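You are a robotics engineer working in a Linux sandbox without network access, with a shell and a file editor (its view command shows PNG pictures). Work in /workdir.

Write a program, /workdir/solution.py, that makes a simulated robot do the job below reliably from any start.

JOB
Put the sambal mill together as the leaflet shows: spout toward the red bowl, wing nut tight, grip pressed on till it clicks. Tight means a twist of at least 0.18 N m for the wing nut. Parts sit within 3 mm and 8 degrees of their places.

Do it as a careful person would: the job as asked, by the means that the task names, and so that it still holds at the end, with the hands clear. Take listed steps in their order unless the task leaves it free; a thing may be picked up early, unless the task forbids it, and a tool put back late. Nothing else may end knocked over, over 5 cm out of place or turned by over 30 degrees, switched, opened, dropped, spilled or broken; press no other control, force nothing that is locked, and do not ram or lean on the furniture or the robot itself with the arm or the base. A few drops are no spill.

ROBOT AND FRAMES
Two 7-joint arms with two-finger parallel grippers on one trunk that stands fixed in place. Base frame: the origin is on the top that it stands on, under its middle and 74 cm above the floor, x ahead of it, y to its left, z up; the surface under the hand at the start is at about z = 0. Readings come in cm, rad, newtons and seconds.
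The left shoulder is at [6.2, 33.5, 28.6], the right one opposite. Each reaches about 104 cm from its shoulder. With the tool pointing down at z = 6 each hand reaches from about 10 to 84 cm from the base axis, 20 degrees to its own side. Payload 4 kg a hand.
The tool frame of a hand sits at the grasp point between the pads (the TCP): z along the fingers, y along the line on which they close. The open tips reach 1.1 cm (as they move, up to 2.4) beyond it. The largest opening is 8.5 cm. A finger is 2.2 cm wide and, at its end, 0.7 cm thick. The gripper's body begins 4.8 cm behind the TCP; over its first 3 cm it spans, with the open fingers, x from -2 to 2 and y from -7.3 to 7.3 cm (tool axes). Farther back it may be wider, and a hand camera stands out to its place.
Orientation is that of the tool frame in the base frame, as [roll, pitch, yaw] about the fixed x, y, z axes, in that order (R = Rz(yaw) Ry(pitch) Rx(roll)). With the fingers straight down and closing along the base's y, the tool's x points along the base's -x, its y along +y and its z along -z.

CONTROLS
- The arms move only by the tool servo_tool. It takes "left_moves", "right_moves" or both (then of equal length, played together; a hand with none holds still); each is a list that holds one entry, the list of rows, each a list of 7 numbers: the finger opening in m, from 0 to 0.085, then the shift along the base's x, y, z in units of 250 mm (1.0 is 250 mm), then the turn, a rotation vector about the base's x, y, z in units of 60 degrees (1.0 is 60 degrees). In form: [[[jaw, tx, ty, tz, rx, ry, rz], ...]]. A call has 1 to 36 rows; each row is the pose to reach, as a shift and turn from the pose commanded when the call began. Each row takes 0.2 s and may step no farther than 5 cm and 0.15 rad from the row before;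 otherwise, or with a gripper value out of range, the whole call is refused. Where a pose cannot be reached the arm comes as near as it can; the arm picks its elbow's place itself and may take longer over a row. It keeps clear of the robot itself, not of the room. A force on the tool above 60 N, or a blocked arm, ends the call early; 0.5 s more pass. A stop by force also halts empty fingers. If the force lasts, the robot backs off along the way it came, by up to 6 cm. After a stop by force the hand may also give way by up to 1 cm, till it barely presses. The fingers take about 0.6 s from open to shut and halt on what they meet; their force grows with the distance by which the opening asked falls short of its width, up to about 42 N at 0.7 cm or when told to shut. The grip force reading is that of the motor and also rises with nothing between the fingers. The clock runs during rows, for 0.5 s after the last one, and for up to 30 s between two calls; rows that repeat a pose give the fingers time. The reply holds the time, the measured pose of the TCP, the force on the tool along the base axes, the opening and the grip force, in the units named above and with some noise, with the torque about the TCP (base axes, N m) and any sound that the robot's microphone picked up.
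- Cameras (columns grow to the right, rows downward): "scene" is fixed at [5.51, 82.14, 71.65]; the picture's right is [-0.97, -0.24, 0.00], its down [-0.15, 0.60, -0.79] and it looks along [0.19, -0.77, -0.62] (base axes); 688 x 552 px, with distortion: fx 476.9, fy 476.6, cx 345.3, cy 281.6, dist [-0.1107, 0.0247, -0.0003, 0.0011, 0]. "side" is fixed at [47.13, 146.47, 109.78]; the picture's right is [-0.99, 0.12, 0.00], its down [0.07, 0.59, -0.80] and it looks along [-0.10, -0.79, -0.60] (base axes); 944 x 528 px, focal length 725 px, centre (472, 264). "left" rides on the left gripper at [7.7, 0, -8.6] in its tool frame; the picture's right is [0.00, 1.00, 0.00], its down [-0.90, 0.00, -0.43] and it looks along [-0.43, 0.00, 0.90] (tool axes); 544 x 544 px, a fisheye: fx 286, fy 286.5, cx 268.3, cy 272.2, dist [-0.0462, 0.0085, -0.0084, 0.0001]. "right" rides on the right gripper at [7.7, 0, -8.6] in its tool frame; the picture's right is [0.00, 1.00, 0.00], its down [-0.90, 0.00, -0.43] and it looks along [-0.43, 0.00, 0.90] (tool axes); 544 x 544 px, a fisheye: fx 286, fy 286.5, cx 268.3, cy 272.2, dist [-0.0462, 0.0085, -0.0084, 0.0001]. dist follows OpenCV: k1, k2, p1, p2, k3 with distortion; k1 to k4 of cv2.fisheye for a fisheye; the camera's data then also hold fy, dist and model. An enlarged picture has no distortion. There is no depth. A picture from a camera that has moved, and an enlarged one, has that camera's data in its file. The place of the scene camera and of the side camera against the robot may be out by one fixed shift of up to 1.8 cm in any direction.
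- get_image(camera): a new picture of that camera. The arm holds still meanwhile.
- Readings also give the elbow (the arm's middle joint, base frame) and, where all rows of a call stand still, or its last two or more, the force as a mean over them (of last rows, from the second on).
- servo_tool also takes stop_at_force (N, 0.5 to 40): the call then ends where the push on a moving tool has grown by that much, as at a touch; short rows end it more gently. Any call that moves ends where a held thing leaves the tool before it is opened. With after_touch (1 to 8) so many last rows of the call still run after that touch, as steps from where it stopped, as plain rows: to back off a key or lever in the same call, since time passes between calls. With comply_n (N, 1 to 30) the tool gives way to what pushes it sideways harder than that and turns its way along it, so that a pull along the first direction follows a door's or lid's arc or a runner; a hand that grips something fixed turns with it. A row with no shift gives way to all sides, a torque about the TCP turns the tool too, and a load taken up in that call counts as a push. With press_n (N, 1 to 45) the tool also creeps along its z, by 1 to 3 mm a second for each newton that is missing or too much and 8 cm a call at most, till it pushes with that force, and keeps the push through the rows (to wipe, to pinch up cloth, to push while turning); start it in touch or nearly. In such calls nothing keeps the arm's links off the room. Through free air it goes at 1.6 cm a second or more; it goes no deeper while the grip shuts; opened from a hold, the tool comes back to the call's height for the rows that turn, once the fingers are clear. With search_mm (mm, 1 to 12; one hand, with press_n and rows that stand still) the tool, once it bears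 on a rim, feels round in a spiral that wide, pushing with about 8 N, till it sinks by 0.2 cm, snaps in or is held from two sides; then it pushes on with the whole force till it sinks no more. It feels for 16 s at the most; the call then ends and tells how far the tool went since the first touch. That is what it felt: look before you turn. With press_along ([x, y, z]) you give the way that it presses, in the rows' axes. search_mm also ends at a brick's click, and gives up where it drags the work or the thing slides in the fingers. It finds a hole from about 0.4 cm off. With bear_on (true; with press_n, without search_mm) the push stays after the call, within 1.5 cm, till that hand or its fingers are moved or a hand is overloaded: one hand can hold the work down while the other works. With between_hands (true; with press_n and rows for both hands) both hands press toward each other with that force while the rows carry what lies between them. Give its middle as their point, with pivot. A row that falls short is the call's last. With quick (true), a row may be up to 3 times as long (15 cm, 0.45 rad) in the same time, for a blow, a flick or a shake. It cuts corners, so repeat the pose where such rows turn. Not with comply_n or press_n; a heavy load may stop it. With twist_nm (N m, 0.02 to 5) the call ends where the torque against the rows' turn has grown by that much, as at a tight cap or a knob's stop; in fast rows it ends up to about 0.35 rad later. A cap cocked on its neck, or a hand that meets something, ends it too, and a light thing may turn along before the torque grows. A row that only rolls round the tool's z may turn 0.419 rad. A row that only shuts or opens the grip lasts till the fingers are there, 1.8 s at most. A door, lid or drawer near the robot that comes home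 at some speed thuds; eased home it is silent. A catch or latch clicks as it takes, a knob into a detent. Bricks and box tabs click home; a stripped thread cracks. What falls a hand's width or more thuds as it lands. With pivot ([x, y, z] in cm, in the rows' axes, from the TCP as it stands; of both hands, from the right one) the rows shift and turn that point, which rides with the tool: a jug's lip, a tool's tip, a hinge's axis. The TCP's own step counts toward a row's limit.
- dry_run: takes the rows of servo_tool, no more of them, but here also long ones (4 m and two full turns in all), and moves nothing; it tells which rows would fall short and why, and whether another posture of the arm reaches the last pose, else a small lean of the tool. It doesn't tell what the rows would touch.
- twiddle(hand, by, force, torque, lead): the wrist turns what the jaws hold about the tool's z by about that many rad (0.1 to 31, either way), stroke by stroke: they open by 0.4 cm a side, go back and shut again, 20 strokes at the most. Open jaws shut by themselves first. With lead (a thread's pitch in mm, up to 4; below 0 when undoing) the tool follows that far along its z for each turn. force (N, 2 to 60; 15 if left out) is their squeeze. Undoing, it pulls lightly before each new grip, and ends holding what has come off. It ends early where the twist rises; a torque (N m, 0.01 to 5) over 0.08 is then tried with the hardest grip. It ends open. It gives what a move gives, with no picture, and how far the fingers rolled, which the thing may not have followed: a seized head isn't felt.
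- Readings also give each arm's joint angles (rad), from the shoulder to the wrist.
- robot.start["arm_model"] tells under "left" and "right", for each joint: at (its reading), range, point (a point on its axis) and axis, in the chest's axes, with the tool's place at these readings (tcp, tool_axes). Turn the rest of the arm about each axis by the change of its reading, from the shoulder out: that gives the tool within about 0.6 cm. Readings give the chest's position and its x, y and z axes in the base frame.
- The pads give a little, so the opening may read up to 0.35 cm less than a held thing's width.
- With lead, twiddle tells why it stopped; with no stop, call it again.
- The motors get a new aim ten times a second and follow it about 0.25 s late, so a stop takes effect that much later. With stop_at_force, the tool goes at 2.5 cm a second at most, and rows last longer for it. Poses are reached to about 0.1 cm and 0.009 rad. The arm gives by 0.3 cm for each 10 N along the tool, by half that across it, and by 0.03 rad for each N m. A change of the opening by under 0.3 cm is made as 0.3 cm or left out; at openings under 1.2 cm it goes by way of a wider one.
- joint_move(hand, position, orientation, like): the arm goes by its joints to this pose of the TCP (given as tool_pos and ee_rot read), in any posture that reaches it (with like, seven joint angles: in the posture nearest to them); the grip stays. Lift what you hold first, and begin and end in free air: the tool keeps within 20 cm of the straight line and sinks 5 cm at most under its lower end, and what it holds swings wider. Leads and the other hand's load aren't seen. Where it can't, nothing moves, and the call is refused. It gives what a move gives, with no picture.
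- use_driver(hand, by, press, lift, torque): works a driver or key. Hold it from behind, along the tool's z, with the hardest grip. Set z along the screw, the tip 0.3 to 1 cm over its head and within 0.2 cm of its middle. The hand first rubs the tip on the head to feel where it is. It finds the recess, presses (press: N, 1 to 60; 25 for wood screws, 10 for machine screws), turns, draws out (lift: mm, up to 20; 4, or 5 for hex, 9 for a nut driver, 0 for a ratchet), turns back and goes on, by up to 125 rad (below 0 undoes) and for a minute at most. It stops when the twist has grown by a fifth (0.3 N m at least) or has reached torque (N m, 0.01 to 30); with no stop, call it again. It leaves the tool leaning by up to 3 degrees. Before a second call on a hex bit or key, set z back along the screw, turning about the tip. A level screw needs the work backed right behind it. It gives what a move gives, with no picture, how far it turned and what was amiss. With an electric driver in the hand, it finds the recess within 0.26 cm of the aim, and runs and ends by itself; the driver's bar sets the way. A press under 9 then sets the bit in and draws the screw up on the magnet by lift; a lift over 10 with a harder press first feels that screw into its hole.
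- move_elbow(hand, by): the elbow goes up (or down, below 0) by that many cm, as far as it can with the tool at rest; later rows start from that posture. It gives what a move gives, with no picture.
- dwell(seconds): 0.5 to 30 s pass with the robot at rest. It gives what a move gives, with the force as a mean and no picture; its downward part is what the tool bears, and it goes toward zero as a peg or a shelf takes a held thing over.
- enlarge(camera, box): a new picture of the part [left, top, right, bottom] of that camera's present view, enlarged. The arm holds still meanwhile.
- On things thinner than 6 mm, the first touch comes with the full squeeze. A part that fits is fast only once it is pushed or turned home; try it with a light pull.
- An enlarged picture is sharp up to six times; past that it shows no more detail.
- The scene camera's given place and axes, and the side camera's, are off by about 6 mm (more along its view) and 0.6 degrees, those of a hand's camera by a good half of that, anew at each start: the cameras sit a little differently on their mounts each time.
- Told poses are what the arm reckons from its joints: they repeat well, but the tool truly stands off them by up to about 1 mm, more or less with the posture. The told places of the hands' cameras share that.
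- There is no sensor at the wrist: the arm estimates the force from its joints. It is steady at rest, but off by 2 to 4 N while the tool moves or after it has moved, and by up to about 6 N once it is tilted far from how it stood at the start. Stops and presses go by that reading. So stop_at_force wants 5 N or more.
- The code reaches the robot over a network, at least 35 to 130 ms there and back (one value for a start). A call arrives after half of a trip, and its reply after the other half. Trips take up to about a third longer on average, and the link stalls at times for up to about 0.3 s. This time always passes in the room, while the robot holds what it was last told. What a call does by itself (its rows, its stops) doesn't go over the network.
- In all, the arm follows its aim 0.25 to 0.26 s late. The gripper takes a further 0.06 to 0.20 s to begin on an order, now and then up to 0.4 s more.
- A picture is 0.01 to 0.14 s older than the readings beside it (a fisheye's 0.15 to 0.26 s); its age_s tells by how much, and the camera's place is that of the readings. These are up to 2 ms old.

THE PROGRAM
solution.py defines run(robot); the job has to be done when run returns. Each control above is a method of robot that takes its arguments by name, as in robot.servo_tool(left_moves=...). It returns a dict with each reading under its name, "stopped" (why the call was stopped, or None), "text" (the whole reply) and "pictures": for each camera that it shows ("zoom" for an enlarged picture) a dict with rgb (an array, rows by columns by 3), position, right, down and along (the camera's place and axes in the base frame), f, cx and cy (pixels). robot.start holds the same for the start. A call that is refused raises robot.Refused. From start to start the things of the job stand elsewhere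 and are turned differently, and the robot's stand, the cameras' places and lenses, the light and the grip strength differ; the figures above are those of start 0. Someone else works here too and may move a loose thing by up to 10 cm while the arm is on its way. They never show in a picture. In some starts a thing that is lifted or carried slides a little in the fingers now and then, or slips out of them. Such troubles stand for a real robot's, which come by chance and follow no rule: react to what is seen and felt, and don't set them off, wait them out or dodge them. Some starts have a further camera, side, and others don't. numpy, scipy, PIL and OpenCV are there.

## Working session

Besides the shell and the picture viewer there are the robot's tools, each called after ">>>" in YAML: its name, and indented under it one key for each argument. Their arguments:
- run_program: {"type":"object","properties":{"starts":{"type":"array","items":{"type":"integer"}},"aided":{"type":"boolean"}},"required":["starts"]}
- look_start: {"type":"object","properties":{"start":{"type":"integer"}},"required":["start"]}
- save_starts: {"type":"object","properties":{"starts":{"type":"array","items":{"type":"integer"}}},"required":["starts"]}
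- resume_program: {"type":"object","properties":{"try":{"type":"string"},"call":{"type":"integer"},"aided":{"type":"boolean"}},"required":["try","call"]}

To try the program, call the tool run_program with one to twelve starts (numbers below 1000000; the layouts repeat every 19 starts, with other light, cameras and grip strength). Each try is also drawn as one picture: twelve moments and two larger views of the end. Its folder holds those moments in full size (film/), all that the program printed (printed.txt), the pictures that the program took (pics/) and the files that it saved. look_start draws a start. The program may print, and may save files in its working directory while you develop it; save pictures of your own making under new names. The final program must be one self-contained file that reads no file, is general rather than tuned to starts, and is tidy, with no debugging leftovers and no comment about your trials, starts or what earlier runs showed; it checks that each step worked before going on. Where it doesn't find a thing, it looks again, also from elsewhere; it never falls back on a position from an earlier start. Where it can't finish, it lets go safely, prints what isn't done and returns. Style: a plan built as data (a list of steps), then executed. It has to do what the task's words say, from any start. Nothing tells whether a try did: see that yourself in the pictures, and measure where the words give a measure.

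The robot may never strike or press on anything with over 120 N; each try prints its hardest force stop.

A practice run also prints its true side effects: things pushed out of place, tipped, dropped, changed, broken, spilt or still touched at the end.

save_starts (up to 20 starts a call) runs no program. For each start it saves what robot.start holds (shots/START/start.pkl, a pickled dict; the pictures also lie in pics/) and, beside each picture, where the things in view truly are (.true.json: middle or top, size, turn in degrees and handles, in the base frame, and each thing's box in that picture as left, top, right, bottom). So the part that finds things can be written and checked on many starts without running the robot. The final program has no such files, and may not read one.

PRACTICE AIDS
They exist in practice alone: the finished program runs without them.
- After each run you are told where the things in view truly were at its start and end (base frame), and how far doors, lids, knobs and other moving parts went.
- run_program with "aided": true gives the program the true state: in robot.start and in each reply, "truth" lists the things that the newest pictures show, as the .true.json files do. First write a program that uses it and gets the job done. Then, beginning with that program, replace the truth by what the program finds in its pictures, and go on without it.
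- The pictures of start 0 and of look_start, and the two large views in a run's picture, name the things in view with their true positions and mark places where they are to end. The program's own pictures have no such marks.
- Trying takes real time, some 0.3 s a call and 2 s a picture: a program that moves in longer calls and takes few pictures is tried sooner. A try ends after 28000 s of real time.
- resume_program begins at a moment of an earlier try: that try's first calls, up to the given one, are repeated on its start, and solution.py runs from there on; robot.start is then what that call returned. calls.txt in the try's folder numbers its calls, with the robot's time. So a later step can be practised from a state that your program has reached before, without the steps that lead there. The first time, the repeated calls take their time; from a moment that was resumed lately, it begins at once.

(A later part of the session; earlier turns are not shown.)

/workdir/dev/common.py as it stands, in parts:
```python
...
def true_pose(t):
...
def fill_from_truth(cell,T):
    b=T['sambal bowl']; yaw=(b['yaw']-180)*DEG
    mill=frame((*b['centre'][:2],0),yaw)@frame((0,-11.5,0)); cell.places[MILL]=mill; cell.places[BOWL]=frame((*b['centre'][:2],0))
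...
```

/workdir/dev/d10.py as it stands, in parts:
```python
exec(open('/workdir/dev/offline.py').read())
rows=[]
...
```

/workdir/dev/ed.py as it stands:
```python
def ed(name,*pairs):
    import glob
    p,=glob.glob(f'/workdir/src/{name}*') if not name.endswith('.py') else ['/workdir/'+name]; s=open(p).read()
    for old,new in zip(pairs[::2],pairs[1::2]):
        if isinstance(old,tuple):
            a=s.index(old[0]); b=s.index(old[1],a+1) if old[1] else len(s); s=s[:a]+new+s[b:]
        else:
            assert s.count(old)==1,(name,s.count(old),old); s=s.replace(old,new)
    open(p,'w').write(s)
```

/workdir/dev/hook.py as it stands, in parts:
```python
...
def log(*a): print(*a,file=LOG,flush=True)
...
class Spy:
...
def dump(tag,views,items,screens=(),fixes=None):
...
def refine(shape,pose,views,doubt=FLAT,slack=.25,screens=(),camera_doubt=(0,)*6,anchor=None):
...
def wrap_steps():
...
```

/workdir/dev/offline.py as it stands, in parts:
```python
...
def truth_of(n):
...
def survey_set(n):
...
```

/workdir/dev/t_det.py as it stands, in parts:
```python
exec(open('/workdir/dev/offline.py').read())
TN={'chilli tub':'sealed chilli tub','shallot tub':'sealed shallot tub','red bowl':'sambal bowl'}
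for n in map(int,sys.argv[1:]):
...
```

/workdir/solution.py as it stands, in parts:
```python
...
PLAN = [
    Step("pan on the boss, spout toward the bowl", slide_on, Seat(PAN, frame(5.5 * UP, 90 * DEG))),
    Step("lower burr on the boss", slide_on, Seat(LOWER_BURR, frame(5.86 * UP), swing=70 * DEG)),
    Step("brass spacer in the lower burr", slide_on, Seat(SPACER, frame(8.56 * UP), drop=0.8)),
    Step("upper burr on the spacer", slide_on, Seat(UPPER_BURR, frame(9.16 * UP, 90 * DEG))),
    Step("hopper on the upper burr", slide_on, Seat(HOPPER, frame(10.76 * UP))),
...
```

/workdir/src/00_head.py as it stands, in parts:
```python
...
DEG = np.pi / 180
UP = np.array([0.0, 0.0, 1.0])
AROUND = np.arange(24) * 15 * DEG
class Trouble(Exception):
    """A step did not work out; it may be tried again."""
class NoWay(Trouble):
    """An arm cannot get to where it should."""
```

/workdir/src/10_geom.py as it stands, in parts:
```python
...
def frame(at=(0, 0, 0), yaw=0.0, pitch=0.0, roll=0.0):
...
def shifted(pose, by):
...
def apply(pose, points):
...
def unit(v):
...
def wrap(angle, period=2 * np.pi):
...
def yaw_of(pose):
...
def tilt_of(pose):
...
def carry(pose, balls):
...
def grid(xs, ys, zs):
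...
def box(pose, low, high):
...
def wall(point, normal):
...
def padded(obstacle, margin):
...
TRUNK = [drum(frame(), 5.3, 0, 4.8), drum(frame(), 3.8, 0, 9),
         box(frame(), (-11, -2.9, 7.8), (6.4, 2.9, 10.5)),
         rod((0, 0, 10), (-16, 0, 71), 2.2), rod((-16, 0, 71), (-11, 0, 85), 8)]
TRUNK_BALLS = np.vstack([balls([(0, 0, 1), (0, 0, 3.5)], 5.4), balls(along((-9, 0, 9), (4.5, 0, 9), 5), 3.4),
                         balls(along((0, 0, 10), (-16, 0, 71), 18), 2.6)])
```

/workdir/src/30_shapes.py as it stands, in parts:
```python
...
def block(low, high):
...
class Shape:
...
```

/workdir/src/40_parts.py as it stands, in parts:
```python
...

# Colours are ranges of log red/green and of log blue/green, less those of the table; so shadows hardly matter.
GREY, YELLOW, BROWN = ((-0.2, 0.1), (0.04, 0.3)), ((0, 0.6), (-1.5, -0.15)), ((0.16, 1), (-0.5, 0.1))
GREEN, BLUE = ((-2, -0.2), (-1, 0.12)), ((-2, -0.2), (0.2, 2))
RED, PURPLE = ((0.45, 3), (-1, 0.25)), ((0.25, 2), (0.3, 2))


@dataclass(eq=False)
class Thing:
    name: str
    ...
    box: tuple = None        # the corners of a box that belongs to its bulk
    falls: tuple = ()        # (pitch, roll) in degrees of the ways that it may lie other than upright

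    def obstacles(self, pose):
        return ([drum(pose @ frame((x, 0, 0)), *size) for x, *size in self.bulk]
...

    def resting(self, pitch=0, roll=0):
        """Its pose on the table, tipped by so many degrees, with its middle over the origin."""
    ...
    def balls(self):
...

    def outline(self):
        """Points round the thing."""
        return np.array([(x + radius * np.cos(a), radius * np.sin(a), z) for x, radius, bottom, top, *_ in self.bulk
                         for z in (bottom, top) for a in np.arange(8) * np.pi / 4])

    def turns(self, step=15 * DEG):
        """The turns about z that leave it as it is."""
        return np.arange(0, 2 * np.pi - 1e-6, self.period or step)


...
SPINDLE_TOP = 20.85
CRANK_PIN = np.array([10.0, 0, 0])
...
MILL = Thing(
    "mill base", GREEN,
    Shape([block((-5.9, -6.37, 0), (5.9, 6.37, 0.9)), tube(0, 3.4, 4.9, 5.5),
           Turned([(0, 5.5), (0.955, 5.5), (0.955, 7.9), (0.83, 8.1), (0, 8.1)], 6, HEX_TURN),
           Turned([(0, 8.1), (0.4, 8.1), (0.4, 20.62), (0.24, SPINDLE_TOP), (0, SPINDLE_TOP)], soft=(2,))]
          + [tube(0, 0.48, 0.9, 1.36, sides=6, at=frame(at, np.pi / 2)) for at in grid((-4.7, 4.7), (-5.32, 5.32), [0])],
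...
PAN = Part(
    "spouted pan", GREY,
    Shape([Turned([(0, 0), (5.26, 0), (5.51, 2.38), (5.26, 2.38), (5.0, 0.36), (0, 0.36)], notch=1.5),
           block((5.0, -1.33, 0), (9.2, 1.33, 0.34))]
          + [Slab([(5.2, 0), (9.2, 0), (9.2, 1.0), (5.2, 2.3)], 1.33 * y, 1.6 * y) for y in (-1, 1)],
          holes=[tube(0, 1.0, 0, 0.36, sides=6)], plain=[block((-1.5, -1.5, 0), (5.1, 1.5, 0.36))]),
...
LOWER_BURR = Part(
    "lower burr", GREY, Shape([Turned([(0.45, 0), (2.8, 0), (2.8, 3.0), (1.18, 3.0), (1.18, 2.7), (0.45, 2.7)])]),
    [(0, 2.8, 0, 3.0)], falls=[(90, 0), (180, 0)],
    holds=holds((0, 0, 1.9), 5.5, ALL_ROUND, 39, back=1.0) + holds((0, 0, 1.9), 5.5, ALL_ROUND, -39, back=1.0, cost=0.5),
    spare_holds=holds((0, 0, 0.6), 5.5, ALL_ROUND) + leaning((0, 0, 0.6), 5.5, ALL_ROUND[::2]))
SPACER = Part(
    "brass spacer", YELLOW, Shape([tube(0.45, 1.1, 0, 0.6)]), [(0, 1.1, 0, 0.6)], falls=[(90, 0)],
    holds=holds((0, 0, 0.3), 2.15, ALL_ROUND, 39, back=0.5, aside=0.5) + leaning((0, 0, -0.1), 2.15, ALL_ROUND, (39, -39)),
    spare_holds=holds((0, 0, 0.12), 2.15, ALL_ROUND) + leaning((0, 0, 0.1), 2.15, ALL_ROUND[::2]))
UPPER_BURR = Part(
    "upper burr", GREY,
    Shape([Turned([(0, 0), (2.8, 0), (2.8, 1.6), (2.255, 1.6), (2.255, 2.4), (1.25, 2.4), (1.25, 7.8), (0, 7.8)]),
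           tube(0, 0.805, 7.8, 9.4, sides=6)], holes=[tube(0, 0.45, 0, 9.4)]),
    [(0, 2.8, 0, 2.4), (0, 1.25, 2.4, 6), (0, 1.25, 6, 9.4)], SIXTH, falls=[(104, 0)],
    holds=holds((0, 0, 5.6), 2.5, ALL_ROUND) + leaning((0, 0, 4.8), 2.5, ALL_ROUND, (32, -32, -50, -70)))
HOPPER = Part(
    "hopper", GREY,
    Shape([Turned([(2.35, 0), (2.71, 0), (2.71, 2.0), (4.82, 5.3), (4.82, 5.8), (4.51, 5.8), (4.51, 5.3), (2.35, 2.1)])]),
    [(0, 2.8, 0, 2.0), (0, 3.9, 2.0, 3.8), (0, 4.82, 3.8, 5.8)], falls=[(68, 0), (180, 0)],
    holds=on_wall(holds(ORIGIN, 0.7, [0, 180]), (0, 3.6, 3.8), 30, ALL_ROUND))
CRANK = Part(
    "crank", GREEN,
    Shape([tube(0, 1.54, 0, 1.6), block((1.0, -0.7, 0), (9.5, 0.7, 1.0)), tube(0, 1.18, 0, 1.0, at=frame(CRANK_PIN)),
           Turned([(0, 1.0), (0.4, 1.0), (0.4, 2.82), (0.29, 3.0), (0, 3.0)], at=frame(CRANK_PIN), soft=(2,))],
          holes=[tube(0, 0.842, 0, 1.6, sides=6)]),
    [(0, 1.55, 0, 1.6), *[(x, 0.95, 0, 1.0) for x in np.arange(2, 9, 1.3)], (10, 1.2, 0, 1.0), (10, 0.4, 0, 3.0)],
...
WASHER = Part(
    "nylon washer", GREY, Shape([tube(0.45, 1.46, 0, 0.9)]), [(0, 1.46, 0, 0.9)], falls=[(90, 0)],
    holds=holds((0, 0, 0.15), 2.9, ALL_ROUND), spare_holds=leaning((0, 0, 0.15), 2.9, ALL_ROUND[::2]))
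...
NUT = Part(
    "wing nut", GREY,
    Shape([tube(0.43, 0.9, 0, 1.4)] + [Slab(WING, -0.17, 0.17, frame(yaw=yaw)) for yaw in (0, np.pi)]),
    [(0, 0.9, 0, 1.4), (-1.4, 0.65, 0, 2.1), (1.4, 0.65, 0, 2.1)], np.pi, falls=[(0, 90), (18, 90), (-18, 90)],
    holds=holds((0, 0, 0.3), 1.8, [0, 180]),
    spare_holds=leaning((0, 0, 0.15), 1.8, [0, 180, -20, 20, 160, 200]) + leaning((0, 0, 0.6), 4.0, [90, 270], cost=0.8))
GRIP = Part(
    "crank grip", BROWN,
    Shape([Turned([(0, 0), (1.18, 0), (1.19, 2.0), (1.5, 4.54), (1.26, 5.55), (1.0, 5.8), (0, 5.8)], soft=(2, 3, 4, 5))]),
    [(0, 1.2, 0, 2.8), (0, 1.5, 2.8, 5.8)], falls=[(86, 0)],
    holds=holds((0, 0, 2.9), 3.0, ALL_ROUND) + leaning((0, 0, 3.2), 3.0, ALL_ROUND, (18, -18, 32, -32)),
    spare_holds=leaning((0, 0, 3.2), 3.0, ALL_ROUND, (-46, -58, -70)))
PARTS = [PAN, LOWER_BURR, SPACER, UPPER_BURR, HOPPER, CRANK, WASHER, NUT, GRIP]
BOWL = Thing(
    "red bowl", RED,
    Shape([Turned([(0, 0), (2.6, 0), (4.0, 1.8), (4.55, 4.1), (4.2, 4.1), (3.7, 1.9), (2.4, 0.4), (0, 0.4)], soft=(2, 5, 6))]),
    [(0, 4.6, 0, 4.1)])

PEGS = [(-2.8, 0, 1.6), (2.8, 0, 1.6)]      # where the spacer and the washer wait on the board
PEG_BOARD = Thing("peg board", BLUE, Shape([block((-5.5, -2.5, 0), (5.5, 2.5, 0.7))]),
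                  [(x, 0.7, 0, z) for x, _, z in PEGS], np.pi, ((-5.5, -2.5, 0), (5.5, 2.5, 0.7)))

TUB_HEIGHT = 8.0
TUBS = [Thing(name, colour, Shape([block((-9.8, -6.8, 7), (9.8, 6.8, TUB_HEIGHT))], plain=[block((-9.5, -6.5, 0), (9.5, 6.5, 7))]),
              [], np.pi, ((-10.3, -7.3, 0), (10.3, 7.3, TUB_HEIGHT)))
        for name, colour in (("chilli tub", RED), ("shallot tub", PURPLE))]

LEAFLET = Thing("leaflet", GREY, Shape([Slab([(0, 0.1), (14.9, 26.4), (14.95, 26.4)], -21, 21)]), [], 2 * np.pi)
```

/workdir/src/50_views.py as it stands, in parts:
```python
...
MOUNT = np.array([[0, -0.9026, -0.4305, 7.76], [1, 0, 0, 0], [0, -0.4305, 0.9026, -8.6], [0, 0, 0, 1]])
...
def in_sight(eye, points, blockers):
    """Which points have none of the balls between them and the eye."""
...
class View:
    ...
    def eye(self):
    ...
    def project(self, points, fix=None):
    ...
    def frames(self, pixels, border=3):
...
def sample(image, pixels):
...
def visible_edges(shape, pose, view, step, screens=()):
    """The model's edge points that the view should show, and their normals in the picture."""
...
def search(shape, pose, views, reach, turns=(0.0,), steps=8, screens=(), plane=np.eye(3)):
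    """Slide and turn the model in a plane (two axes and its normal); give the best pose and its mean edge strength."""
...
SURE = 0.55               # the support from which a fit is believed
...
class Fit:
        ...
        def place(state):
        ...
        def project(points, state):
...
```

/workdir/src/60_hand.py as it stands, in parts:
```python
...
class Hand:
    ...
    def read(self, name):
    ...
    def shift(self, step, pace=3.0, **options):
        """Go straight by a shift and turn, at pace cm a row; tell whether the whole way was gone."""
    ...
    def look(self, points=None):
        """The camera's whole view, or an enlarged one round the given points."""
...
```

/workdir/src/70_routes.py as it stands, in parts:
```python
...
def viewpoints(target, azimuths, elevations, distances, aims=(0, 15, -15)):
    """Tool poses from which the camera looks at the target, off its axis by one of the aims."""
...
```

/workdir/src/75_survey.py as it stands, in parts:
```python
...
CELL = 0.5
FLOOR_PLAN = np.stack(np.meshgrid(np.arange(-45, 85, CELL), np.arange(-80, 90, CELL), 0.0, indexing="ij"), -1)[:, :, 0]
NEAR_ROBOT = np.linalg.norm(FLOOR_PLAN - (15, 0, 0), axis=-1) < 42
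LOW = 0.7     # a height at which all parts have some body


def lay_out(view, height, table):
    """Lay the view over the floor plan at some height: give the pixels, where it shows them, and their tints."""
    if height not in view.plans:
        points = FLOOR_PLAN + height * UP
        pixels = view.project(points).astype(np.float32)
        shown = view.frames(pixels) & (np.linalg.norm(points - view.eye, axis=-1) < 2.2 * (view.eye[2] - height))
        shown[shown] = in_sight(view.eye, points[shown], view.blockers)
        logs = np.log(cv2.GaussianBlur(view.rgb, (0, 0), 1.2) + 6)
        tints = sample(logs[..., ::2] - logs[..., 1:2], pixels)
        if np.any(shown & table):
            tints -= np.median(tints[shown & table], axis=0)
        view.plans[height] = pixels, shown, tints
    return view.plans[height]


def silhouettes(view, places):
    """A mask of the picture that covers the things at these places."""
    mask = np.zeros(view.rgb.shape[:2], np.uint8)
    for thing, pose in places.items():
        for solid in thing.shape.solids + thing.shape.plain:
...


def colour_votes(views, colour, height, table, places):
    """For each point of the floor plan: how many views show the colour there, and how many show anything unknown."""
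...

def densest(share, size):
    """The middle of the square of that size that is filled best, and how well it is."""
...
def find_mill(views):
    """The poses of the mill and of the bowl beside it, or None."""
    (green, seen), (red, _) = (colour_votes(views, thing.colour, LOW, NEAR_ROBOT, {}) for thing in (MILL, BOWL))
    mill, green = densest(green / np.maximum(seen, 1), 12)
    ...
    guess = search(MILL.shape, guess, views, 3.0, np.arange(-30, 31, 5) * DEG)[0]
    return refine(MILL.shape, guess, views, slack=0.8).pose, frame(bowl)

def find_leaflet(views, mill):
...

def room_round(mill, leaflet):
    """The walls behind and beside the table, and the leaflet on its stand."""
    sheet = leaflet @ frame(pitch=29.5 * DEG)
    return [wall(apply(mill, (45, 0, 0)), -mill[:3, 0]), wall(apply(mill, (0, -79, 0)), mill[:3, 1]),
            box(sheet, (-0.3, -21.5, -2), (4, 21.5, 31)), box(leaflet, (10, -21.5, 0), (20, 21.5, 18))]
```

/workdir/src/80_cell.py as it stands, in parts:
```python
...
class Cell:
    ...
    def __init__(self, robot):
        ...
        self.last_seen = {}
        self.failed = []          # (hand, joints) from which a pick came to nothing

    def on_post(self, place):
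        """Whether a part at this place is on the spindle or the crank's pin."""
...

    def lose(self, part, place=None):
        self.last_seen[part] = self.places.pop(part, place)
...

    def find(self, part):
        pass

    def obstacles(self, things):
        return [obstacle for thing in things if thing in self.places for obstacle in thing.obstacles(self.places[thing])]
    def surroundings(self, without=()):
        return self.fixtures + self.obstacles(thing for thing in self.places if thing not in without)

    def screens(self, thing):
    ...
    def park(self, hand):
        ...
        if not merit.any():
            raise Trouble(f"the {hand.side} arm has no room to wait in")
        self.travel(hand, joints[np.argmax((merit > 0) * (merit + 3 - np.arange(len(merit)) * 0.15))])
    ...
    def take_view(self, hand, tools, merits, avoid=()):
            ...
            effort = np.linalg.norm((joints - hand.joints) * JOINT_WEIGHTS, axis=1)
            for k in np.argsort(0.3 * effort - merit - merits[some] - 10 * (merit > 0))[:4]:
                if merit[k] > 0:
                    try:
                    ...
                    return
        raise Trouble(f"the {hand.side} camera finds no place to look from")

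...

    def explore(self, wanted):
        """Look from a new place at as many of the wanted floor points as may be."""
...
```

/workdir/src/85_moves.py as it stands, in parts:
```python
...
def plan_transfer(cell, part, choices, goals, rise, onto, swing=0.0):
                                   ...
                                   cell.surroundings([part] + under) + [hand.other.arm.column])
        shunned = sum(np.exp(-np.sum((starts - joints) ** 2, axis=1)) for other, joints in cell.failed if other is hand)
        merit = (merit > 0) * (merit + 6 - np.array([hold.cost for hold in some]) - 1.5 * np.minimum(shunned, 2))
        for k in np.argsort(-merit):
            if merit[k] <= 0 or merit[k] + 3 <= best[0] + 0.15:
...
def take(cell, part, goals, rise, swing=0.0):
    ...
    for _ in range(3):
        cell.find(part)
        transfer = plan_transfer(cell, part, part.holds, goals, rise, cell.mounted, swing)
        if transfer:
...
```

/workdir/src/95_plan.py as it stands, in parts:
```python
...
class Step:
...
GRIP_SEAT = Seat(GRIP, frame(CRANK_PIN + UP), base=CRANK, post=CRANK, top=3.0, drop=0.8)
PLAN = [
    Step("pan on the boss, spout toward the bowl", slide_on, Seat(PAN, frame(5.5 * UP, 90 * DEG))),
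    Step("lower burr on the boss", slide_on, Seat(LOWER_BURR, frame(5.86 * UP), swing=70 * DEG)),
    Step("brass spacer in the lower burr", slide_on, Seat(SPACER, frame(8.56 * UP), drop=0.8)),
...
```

View /tmp/m.jpg

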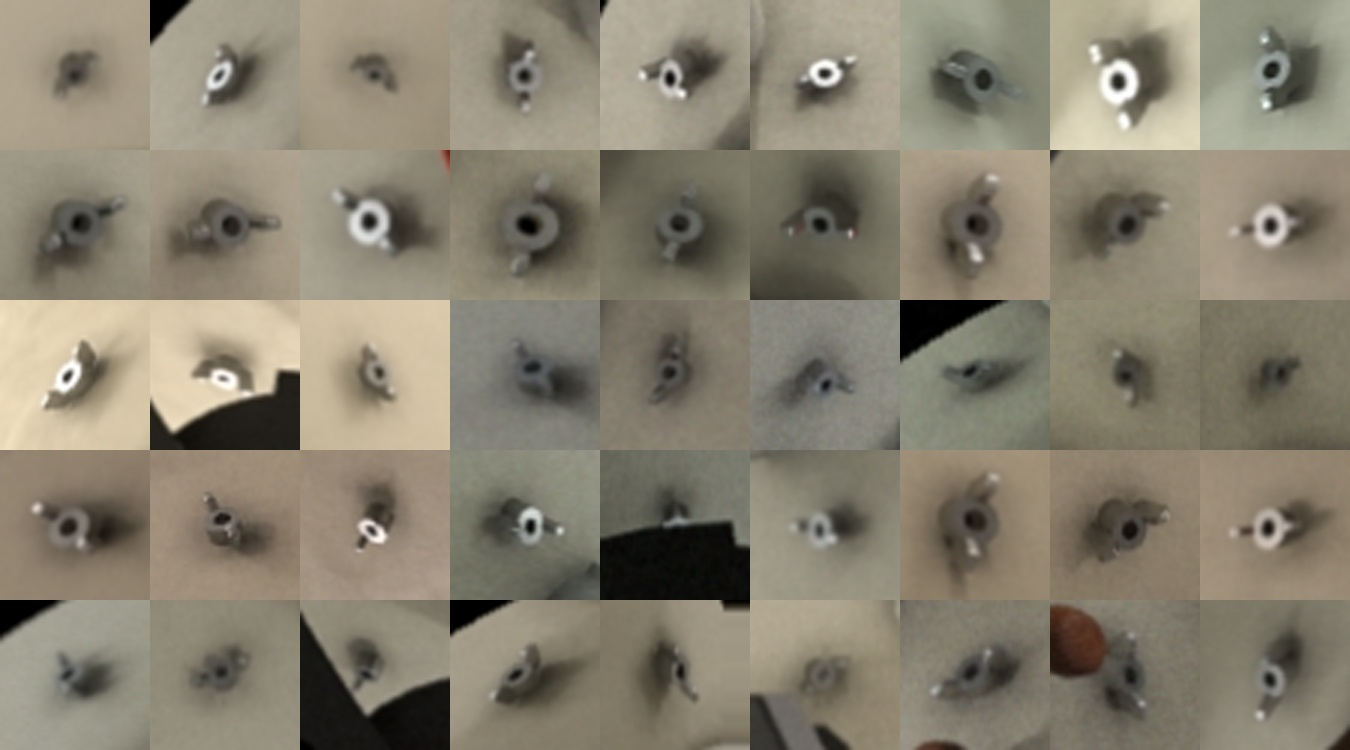

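```bash
cd /workdir; cat > /tmp/e.py <<'EOF'
exec(open('/workdir/dev/ed.py').read())
ed('40',
('# Colours are ranges','@dataclass(eq=False)\nclass Thing'),
'''# Colours are ranges of log red/green and of log blue/green, less those of the table; so shadows hardly matter.
GREY, YELLOW, BROWN = ((-0.2, 0.1), (0.04, 0.3)), ((0, 0.6), (-1.5, -0.15)), ((0.16, 1), (-0.5, 0.1))
GREEN, BLUE = ((-2, -0.2), (-1, 0.12)), ((-2, -0.2), (0.2, 2))
RED, PURPLE = ((0.45, 3), (-1, 0.25)), ((0.25, 2), (0.3, 2))
SPECK = ((-0.2, 0.16), (-0.15, 0.3), (0.14, 9))      # no colour, but brighter or darker than what is round it


''',
'''    falls: tuple = ()        # (pitch, roll) in degrees of the ways that it may lie other than upright
''','''    falls: tuple = ()        # (pitch, roll) in degrees of the ways that it may lie other than upright
    level: float = 0.7       # the height at which its colour shows best
''',
('    def outline(self):','    def turns('),
'''    def outline(self):
        """Points round the thing."""
        return np.array([(x + radius * np.cos(a), radius * np.sin(a), z) for x, radius, bottom, top, *_ in self.bulk
                         for z in (bottom, top) for a in np.arange(8) * np.pi / 4] + grid(*zip(*self.box)) * 1
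                        if self.box else
                        [(x + radius * np.cos(a), radius * np.sin(a), z) for x, radius, bottom, top, *_ in self.bulk
                         for z in (bottom, top) for a in np.arange(8) * np.pi / 4])

''',
('    def outline(self):','    def turns('),
'''    def outline(self):
        """Points round the thing."""
        corners = grid(*zip(*self.box)) if self.box else []
        return np.array(corners + [(x + radius * np.cos(a), radius * np.sin(a), z) for x, radius, *heights in self.bulk
                                   for z in heights[:2] for a in np.arange(8) * np.pi / 4])

''',
'falls=[(68, 0), (180, 0)],','falls=[(68, 0), (180, 0)], level=4.5,',
'"nylon washer", GREY','"nylon washer", SPECK','"wing nut", GREY','"wing nut", SPECK',
'    [(0, 4.6, 0, 4.1)])','    [(0, 4.6, 0, 4.1)], level=2.5)',
('TUB_HEIGHT = 8.0','LEAFLET = '),'''TUB = Shape([block((-9.8, -6.8, 7), (9.8, 6.8, 8))], plain=[block((-9.5, -6.5, 0), (9.5, 6.5, 7))])
TUBS = [Thing(name, colour, TUB, [], np.pi, ((-10.3, -7.3, 0), (10.3, 7.3, 8)), level=8.0)
        for name, colour in (("chilli tub", RED), ("shallot tub", PURPLE))]

''',
'-21, 21)]), [], 2 * np.pi)','-21, 21)]), [], 2 * np.pi,\n                ((6, -21.5, 0), (26, 21.5, 11)))')
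ed('75',('LOW = 0.7','def silhouettes'),'''

def lay_out(view, height, table):
    """Lay the view over the floor plan at some height: give the pixels, where it shows them, and their colours."""
    if height not in view.plans:
        points = FLOOR_PLAN + height * UP
        pixels = view.project(points).astype(np.float32)
        shown = view.frames(pixels) & (np.linalg.norm(points - view.eye, axis=-1) < 2.2 * (view.eye[2] - height))
        shown[shown] = in_sight(view.eye, points[shown], view.blockers)
        logs = np.log(cv2.GaussianBlur(view.rgb, (0, 0), 1.2) + 6)
        usual = cv2.medianBlur((45 * logs[..., 1] + 0.5).astype(np.uint8), 35) / np.float32(45)
        colours = sample(np.dstack([logs[..., ::2] - logs[..., 1:2], np.abs(logs[..., 1] - usual)]), pixels)
        if np.any(shown & table):
            colours -= np.median(colours[shown & table], axis=0)
        view.plans[height] = pixels, shown, colours
    return view.plans[height]


''',
('def colour_votes','def densest'),'''def colour_votes(views, thing, table, places):
    """For each point of the floor plan: how many views show the thing's colour, and how many show anything unknown."""
    votes = np.zeros((2,) + table.shape, int)
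    for view in views:
        pixels, shown, colours = lay_out(view, thing.level, table)
        shown = shown & (sample(silhouettes(view, places), pixels) == 0)
        alike = [(low < colours[..., k]) & (colours[..., k] < high) for k, (low, high) in enumerate(thing.colour)]
        votes += [shown & np.all(alike, axis=0), shown]
    return votes


def patches(views, thing, table, places):
    """The points of each patch on the table that has the thing's colour, those of the likeliest size first."""
    hits, seen = colour_votes(views, thing, table, places)
    labels, count = ndimage.label(ndimage.binary_dilation(table & (hits > 0.55 * seen)))
    expected = np.prod(np.ptp(thing.outline(), axis=0)[:2] + CELL) / CELL ** 2
    found = []
    for patch in (labels == k + 1 for k in range(count)):
        if patch.sum() > 0.25 * expected:
            odd = abs(np.log(patch.sum() / expected)) + abs(np.log(np.ptp(FLOOR_PLAN[patch], axis=0).max() / CELL / expected ** 0.5))
            found.append((odd - 0.5 * np.log(hits[patch].max()), FLOOR_PLAN[patch]))
    return [patch for _, patch in sorted(found, key=lambda one: one[0])]


def match(thing, rests, reach, views, screens, plane=np.eye(3)):
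    """Fit the thing near one of the poses in which it may rest, turned any way about the vertical."""
    found = []
    for rest in rests:
        points = apply(rest, thing.outline())
        middle = (points.min(axis=0) + points.max(axis=0)) / 2
        tipped = abs(rest[2, 2]) < 0.99
        period = 2 * np.pi if tipped else thing.period
        turns = np.linspace(0, period, 1 + int(period * np.ptp(points, axis=0)[:2].max() / 1.3), endpoint=False)
        for turn in turns:
            pose = frame(middle, turn) @ shifted(rest, -middle)
            found.append((*search(thing.shape, pose, views, reach, steps=int(np.clip(reach / 0.3, 4, 14)),
                                  screens=screens, plane=plane), period))
    free = np.abs(plane[:2]).max(axis=0)
    fits = [refine(thing.shape, pose, views, np.r_[free, 0, 0, 0.2 * bool(period)], 0.5, screens)
            for pose, _, period in sorted(found, key=lambda one: one[1])[-4:]]
    return max(fits, key=lambda fit: fit.support)


''',
'(colour_votes(views, thing.colour, LOW, NEAR_ROBOT, {}) for','(colour_votes(views, thing, NEAR_ROBOT, {}) for',
'"""The poses of the mill and of the bowl beside it, or None."""','"""The pose of the mill, turned toward the bowl beside it, or None."""',
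'slack=0.8).pose, frame(bowl)','slack=0.8).pose',
('def room_round',''),'''def room_round(mill, leaflet):
    """The walls behind and beside the table, and the sheet of the leaflet."""
    return [wall(apply(mill, (45, 0, 0)), -mill[:3, 0]), wall(apply(mill, (0, -79, 0)), mill[:3, 1]),
            box(leaflet @ frame(pitch=29.5 * DEG), (-0.3, -21.5, -2), (4, 21.5, 31)),
            box(leaflet, (10, -21.5, 0), (20, 21.5, 18))]


''')
ed('80',
'''        self.failed = []          # (hand, joints) from which a pick came to nothing
''','''        self.searching = False    # whether things may stand on the table that are not among the places
        self.failed = []          # (hand, joints) from which a pick or a look came to nothing
        self.twist = 0.0          # what the wing nut has been found to bear
''',
'''    def find(self, part):
        pass

''','''    def shunned(self, hand, joints):
        """How near these postures are to those from which something came to nothing."""
        return sum(np.exp(-np.sum((joints - old) ** 2, axis=1)) for other, old in self.failed if other is hand)

''',
'''        return self.fixtures + self.obstacles(thing for thing in self.places if thing not in without)
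''','''        return (self.fixtures + [padded(TABLE, 9.5)] * self.searching
                + self.obstacles(thing for thing in self.places if thing not in without))
''',
'''            for k in np.argsort(0.3 * effort - merit - merits[some] - 10 * (merit > 0))[:4]:
''','''            for k in np.argsort(0.3 * effort + 4 * self.shunned(hand, joints) - merit - merits[some] - 99 * (merit > 0))[:4]:
''',
('    def explore(',''),'''    def camera_over(self, points, anew=False):
        """A hand whose camera looks down on the points, moved there if need be; None if there is no such place."""
        points, target = points[::1 + len(points) // 150], points.mean(axis=0)
        things = [carry(place, thing.balls()) for thing, place in self.places.items()
                  if thing.bulk and np.linalg.norm(place[:2, 3] - target[:2]) > 5]

        def shares(tools, blockers):
            cameras, blockers = tools @ MOUNT, np.vstack([blockers] + things)
            rays = unit(points - cameras[:, None, :3, 3]) @ cameras[:, :3, :3]
            clear = [in_sight(camera[:3, 3], points, blockers) for camera in cameras]
            return np.mean((rays[..., 2] > 0.7) & (rays[..., 1] < 0.15) & clear, axis=1)

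        free = sorted((hand for hand in self.hands if not hand.part), key=lambda hand: np.linalg.norm(hand.arm.shoulder - target))
        for hand in free:
            ray = (hand.pose @ MOUNT)[:3, 3] - target
            if not anew and np.linalg.norm(ray) < min(55, 1.35 * ray[2]) and shares(hand.pose[None], hand.blockers)[0] > 0.97:
                return hand
        tools = viewpoints(target, AROUND[::2], (85, 65, 50), (40, 50), [0])
        for hand in free:
            try:
                self.make_room(hand)
                seen = shares(tools, np.vstack([hand.blockers[:-len(TRUNK_BALLS) - 9], TRUNK_BALLS]))
                self.take_view(hand, tools, 8 * seen - (tools @ MOUNT)[:, 2, 2])
                return hand
            except NoWay:
                continue
        return None


''',
'''        raise Trouble(f"the {hand.side} camera finds no place to look from")''','''        raise NoWay(f"the {hand.side} camera finds no place to look from")''',
'''            raise Trouble(f"the {hand.side} arm has no room to wait in")''','''            raise NoWay(f"the {hand.side} arm has no room to wait in")''')
open('/workdir/src/82_find.py','w').write('''# ---------------------------------------------------------------- looking for things

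def loose_parts(cell):
    return [part for part in PARTS if part not in cell.mounted + [hand.part for hand in cell.hands]]


def screens_near(cell, spot, without):
    return [(thing.shape, place) for thing, place in cell.places.items()
            if thing not in without and np.linalg.norm(place[:2, 3] - spot[:2]) < 22]


def read_board(cell, view):
    """See which of the small rings are on the peg board, be it on a peg or beside one."""
    board = cell.places[PEG_BOARD]
    screens = [(PEG_BOARD.shape, board)]
    for ring in (part for part in loose_parts(cell) if part in (SPACER, WASHER)):
        fit = match(ring, [board @ frame(peg) for peg in PEGS], 0.4, [view], screens)
        if fit.support < SURE:
            fit = match(ring, [board @ frame((x, 0, 0.7)) for x in (-3, 3)], 3.0, [view], screens)
        if fit.support > SURE:
            cell.places[ring] = fit.pose


def identify(cell, wanted, patch, fallen):
    """Take an enlarged picture of a patch, and note which thing it is, if any."""
    spot, extent = patch.mean(axis=0), np.ptp(patch, axis=0).max()
    corners = spot + np.array(grid((-1, 1), (-1, 1), [0])) * (0.5 * extent + 2.5)
    hand = cell.camera_over(patch + wanted.level * UP)
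    if not hand:
        return
    view = hand.look(np.vstack([corners, corners + wanted.outline()[:, 2].max() * UP]))
    alike = (GREY, SPECK)
    things = [part for part in loose_parts(cell) if part.colour in alike] if wanted.colour in alike else [wanted]
    screens, best = screens_near(cell, spot, things), (0, None, None)
    for thing in things:
        tips = [(0, 0), *thing.falls] if fallen and thing is wanted else [(0, 0)]
        reach = np.clip(0.5 * extent - 0.25 * np.ptp(thing.outline(), axis=0)[:2].min(), 2, 6)
        fit = max((match(thing, [shifted(thing.resting(*tip), spot)], reach, [view], screens) for tip in tips),
                  key=lambda fit: fit.support)
        explained = (fit.support - 0.45) * len(visible_edges(thing.shape, fit.pose, view, 0.1, screens)[0])
        if fit.support > SURE and explained > best[0]:
            best = (explained, thing, fit.pose)
    _, thing, pose = best
    if thing:
        cell.places[thing] = pose
    if thing is PEG_BOARD:
        read_board(cell, view)


def hunt(cell, things, views, zones, fallen=False):
    """Look for things in the views, and then from new places over one zone of the table after the other."""
    table = table_round(cell.places[MILL], 1.5)
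    for obstacle in cell.fixtures + cell.obstacles([LEAFLET]) + [hand.arm.column for hand in cell.hands]:
        table &= obstacle(FLOOR_PLAN + UP) > 0.5
    tried = []
    for zone in zones:
        unseen = zone & table
        while True:
            for thing in things:
                for _ in range(4):
                    fresh = [] if thing in cell.places else [
                        patch for patch in patches(views, thing, table, cell.places) if not any(
                            other is thing and np.linalg.norm(patch.mean(axis=0) - spot) < 1.5 for other, spot in tried)]
                    if not fresh:
                        break
                    tried.append((thing, fresh[0].mean(axis=0)))
                    identify(cell, thing, fresh[0], fallen)
            if all(thing in cell.places for thing in things):
                return
            unseen &= colour_votes(views, NUT, table, cell.places)[1] < 2
            target, share = densest(unseen, 20)
            if share < 0.08:
                break
            away = np.linalg.norm(FLOOR_PLAN - target, axis=-1)
            hand = cell.camera_over(FLOOR_PLAN[unseen & (away < 22)], anew=True)
            views += [hand.look()] if hand else []
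            unseen &= away > 12


def survey(cell, _):
    """Find the mill and the room round it, calibrate the cameras on it, and find everything on the table."""
    views = []
    for turn in (0, 0.35, -0.7, 0.35):
        for hand in cell.hands:
            hand.shift((0, 0, 3 * abs(turn), 0, 0.5 * turn, turn))
            views.append(hand.look())
        mill = find_mill(views)
        if mill is not None:
            break
    else:
        raise Trouble("the mill and the red bowl are nowhere to be seen")
    cell.places = {MILL: mill, LEAFLET: find_leaflet(views, mill)}
    cell.fixtures, cell.searching = TRUNK + room_round(mill, cell.places[LEAFLET]), True
    for hand in cell.hands:
        cell.make_room(hand)
        views += cell.calibrate(hand)
    hunt(cell, [*TUBS, BOWL, PEG_BOARD, CRANK, GRIP, PAN, HOPPER, UPPER_BURR, LOWER_BURR, NUT, SPACER, WASHER], views, [True])
    cell.searching = False


def look_on_post(cell, part, place):
    """See whether a part that was lost over a post has come to rest on it."""
    post = min(cell.posts(), key=lambda post: np.linalg.norm(post[:2] - place[:2, 3]))
    rests = [frame(post + height * UP) for height in np.arange(post[2] < 1 and 7 or 2, SPINDLE_TOP + 1 - post[2], 4)]
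    points = np.vstack([apply(rest, part.outline()) for rest in rests])
    for hand in cell.hands:
        cell.make_room(hand)
        tools = viewpoints(points.mean(axis=0), AROUND, (35, 50), (34, 44), [0])
        cell.take_view(hand, tools, np.zeros(len(tools)))
        fit = match(part, rests, 2.0, [hand.look(points)], cell.screens(part), np.array([UP, 0 * UP, UP]))
        if fit.support > SURE:
            cell.places[part] = fit.pose
            return


def find(cell, part):
    """Make sure that a part's place is known, unless it is in a hand."""
    if part in cell.places or any(hand.part is part for hand in cell.hands):
        return
    last = cell.last_seen.get(part, cell.places[MILL])
    away = np.linalg.norm(FLOOR_PLAN[..., :2] - last[:2, 3], axis=-1)
    cell.searching = True
    try:
        if cell.on_post(last):
            look_on_post(cell, part, last)
        things = [part]
        if part in (SPACER, WASHER):
            things.insert(0, PEG_BOARD)
            cell.lose(PEG_BOARD)
        if part not in cell.places:
            hand = cell.camera_over(FLOOR_PLAN[away < 12], anew=True)
            hunt(cell, things, [hand.look()] if hand else [], [away < 15, away < 35, True], fallen=True)
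        if part not in cell.places and not cell.on_post(last):
            look_on_post(cell, part, last)
    finally:
        cell.searching = False
    if part not in cell.places:
        raise Trouble(f"the {part.name} is nowhere to be seen")


''')
ed('82','np.arange(post[2] < 1 and 7 or 2, SPINDLE_TOP + 1 - post[2], 4)]','((2,) if post[2] > 1 else (7, 11, 15, 19))]')
ed('80',('    def on_post(','    def lose('),'''    def posts(self):
        """The feet of the spindle and of the crank's pin."""
        return [self.places[MILL][:3, 3]] + ([apply(self.places[CRANK], CRANK_PIN)] if CRANK in self.mounted else [])

    def on_post(self, place):
        """Whether a part at this place is on or over a post."""
        return bool(place[2, 3] > 4 and any(np.linalg.norm(place[:2, 3] - post[:2]) < 3 for post in self.posts()))

''')
ed('85','''        shunned = sum(np.exp(-np.sum((starts - joints) ** 2, axis=1)) for other, joints in cell.failed if other is hand)
        merit = (merit > 0) * (merit + 6 - np.array([hold.cost for hold in some]) - 1.5 * np.minimum(shunned, 2))
''','''        merit = (merit > 0) * (merit + 6 - [hold.cost for hold in some] - 1.5 * np.minimum(cell.shunned(hand, starts), 2))
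''','        cell.find(part)\n','        find(cell, part)\n')
ed('95','PLAN = [\n','PLAN = [\n    Step("mill and parts found", survey),\n')
EOF
python /tmp/e.py
cat > dev/h_log.py <<'EOF'
_match=match
def match(thing,rests,reach,views,screens,plane=np.eye(3)):
    f=_match(thing,rests,reach,views,screens,plane); DEV.setdefault('m',[]).append((thing,f,views)); return f
_identify=identify
def identify(c,wanted,patch,fallen):
    DEV['m']=[]; old=dict(c.places); t0=time.process_time(); _identify(c,wanted,patch,fallen)
    new=[t for t in c.places if c.places[t] is not old.get(t)]; out=[]
    for t in new:
        tt=DEV['T'].get({'chilli tub':'sealed chilli tub','shallot tub':'sealed shallot tub','red bowl':'sambal bowl'}.get(t.name,t.name)); p=c.places[t]
        if tt and tt['tilt']<5:
            tp=true_pose(tt); e=np.linalg.norm((p-tp)[:3,3]); ey=abs(wrap(yaw_of(p)-yaw_of(tp)-(t in TUBS)*np.pi/2,t.period))/DEG if t.period>2 else 0
            out.append(f'{t.name} err {e:.2f},{ey:.0f}'+' BAD'*bool(e>.5 or ey>6))
        else: out.append(f'{t.name} {p[:3,3]} tilt {tilt_of(p)/DEG:.0f} {tt and (tt["centre"],tt["tilt"])}')
    log(' IDENT',wanted.name,patch.mean(axis=0)[:2].round(0),len(patch),'|',*[f'{t.name.split()[0][:5]}{f.support*100:.0f}' for t,f,_ in DEV['m']],'|',*out,f'{time.process_time()-t0:.0f}s')
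    if DEV['m']:
        t,f,v=max([m for m in DEV['m'] if m[0] in new] or DEV['m'],key=lambda m:m[1].support); dump('ident_'+t.name.split()[-1],v,[(t.shape,f.pose)])
wrap_steps()
_run=run
def run(robot):
    try: _run(Spy(robot))
    except SystemExit: pass
EOF
cat > dev/e7.py <<'EOF'
del PLAN[1:]
_survey=survey
def survey2(c,s):
    _survey(c,s); print('missing',[t.name for t in PARTS+TUBS+[BOWL,PEG_BOARD] if t not in c.places],'cpu',round(time.process_time()))
PLAN[0].action=survey2
EOF
sed -i 's/^NAMES=.*/NAMES={id(t.shape):t.name for t in PARTS+TUBS+[MILL,BOWL,PEG_BOARD,LEAFLET]}/' dev/hook.py
cat > dev/t_pat.py <<'EOF'
exec(open('/workdir/dev/offline.py').read())
TN={'chilli tub':'sealed chilli tub','shallot tub':'sealed shallot tub','red bowl':'sambal bowl'}
for n in map(int,sys.argv[1:]):
    c,views,d=survey_set(n); T=truth_of(n); t0=time.time(); mill=d['mill']; table=table_round(mill,1.5); views=views[:8]
    places={MILL:mill,LEAFLET:d['leaflet']}; out=[]
    for o in TRUNK+room_round(mill,d['leaflet'])+LEAFLET.obstacles(d['leaflet'])+[h.arm.column for h in c.hands]: table&=o(FLOOR_PLAN+UP)>.5
    for th in [*TUBS,BOWL,PEG_BOARD,CRANK,GRIP,PAN,HOPPER,UPPER_BURR,LOWER_BURR,NUT]:
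        t=T.get(TN.get(th.name,th.name))
        if not t: continue
        ps=patches(views,th,table,places); e=[np.linalg.norm(p.mean(axis=0)[:2]-t['centre'][:2]) for p in ps]
        k=int(np.argmin(e)) if e else -1; places[th]=true_pose(t)@frame(yaw=(th in TUBS)*np.pi/2)
        if th is PEG_BOARD:
            for r in (SPACER,WASHER): places[r]=true_pose(T[r.name])
        out.append(f'{th.name[:3]}:'+(f'{k}/{len(ps)}'+(f'({e[k]:.0f})' if e[k]>1.9 else '') if e else '-'))
    print(n,*out,flush=True)
EOF
(python dev/t_pat.py 0 1 2 3 4 5 6 7 8 > /tmp/a.txt 2>&1 & python dev/t_pat.py 9 10 11 12 13 14 15 16 17 18 > /tmp/b.txt 2>&1; wait); cat /tmp/a.txt /tmp/b.txt
```

```text
0 chi:0/1 sha:0/1 red:0/1 peg:0/1 cra:0/1 cra:0/1 spo:0/2 hop:0/8 upp:1/7 low:0/6 win:13/29
1 chi:0/1 sha:0/1 red:0/1 peg:0/1 cra:0/1 cra:0/1 spo:0/2 hop:0/8 upp:1/7 low:0/6 win:2/25
2 chi:0/1 sha:0/1 red:0/1 peg:0/1 cra:0/1 cra:0/1(3) spo:0/2 hop:0/8 upp:0/3 low:0/2(2) win:2/27
3 chi:0/1 sha:0/1 red:0/1 peg:0/1 cra:0/1 cra:0/1 spo:0/2(2) hop:0/8 upp:1/4 low:0/3 win:1/22
4 chi:0/1 sha:0/1 red:0/1 peg:0/1 cra:0/1 cra:0/1 spo:0/2 hop:0/10(2) upp:0/4 low:0/3 win:2/24
5 chi:0/1 sha:0/1 red:0/1 peg:0/1 cra:0/1 cra:0/1 spo:0/2 hop:0/8 upp:1/7 low:0/6 win:1/27
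6 chi:0/1 sha:0/1 red:0/1 peg:0/1 cra:0/1 cra:0/1 spo:0/2(2) hop:0/9 upp:0/7 low:0/6(2) win:12/23
7 chi:0/1 red:0/1 peg:0/1 cra:0/1 cra:0/1(2) spo:0/4(2) hop:0/9 upp:0/8 low:0/7(2) win:5/26
8 chi:0/1 sha:0/1 red:0/1 peg:0/1 cra:0/1 cra:0/1(2) spo:0/2(2) hop:0/8 upp:1/8 low:0/7 win:7/23
9 chi:0/1 red:0/1 peg:0/1 cra:0/1 cra:0/1 spo:0/3 hop:0/11 upp:1/7 low:0/6 win:7/25
10 chi:0/1 sha:0/1 red:0/1 peg:0/1 cra:0/1 cra:0/1 spo:0/2 hop:0/8 upp:1/4 low:0/3 win:0/26
11 chi:0/1 sha:0/1 red:0/1 peg:0/1 cra:0/1 cra:0/1 spo:0/1 hop:0/7 upp:1/7 low:0/6 win:0/24
12 chi:0/1 sha:0/1 red:0/1 peg:0/1 cra:0/1 cra:0/1 spo:0/3 hop:0/8 upp:1/5 low:0/4 win:7/28
13 chi:0/1(2) red:0/1 peg:0/1 cra:0/1 cra:0/2(2) spo:0/2(2) hop:2/6 upp:4/9 low:0/8(2) win:2/23(12)
14 red:0/1 cra:- cra:0/2 spo:0/1 hop:0/6(2) upp:1/2(19) low:0/2 win:0/21
15 chi:0/1 sha:0/1 red:0/1 peg:0/1 cra:0/1 cra:0/1 spo:0/3 hop:0/7 upp:1/6 low:0/5 win:6/30
16 chi:0/1 sha:0/1 red:0/1 peg:0/1 cra:0/1 cra:0/1 spo:0/1 hop:0/6 upp:1/3 low:0/2 win:0/22
17 chi:0/1 sha:0/1 red:0/1 peg:0/1 cra:0/1 cra:0/1 spo:0/2 hop:0/7 upp:0/6 low:0/5(2) win:27/29
18 chi:0/1 red:0/1 peg:0/1 cra:0/1 cra:0/1(3) spo:0/2 hop:0/11 upp:0/5 low:0/4 win:9/33
```

```bash
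cd /workdir; cat > dev/d9.py <<'EOF'
exec(open('/workdir/dev/offline.py').read())
TN={'chilli tub':'sealed chilli tub','shallot tub':'sealed shallot tub','red bowl':'sambal bowl'}
ims=[]
for n in map(int,sys.argv[1:]):
    c,views,d=survey_set(n); T=truth_of(n); mill=d['mill']; table=table_round(mill,1.5); views=views[:8]; places={MILL:mill,LEAFLET:d['leaflet']}
    for o in TRUNK+room_round(mill,d['leaflet'])+LEAFLET.obstacles(d['leaflet'])+[h.arm.column for h in c.hands]: table&=o(FLOOR_PLAN+UP)>.5
    for th in [*TUBS,BOWL,PEG_BOARD,CRANK,GRIP,PAN,HOPPER,UPPER_BURR,LOWER_BURR,SPACER,WASHER]:
        t=T.get(TN.get(th.name,th.name))
        if t: places[th]=true_pose(t)@frame(yaw=(th in TUBS)*np.pi/2)
    hits,seen=colour_votes(views,NUT,table,places)
    im=np.stack([255*hits/np.maximum(seen,1),255*hits/np.maximum(seen,1)*(seen>1),np.where(seen==0,120,255*hits/np.maximum(seen,1))],-1).astype(np.uint8)*table[...,None]
    im=cv2.resize(im,None,fx=2,fy=2,interpolation=cv2.INTER_NEAREST)
    x,y=T['wing nut']['centre'][:2]; cv2.circle(im,(int((y+80)*4),int((x+45)*4)),16,(0,255,0))
    ims.append(im[100:480,40:660])
cv2.imwrite('/tmp/m.jpg',np.vstack([np.hstack(ims[k:k+2]) for k in range(0,len(ims),2)]))
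EOF
python dev/d9.py 0 6 17 18
```

```text
(no output)
```

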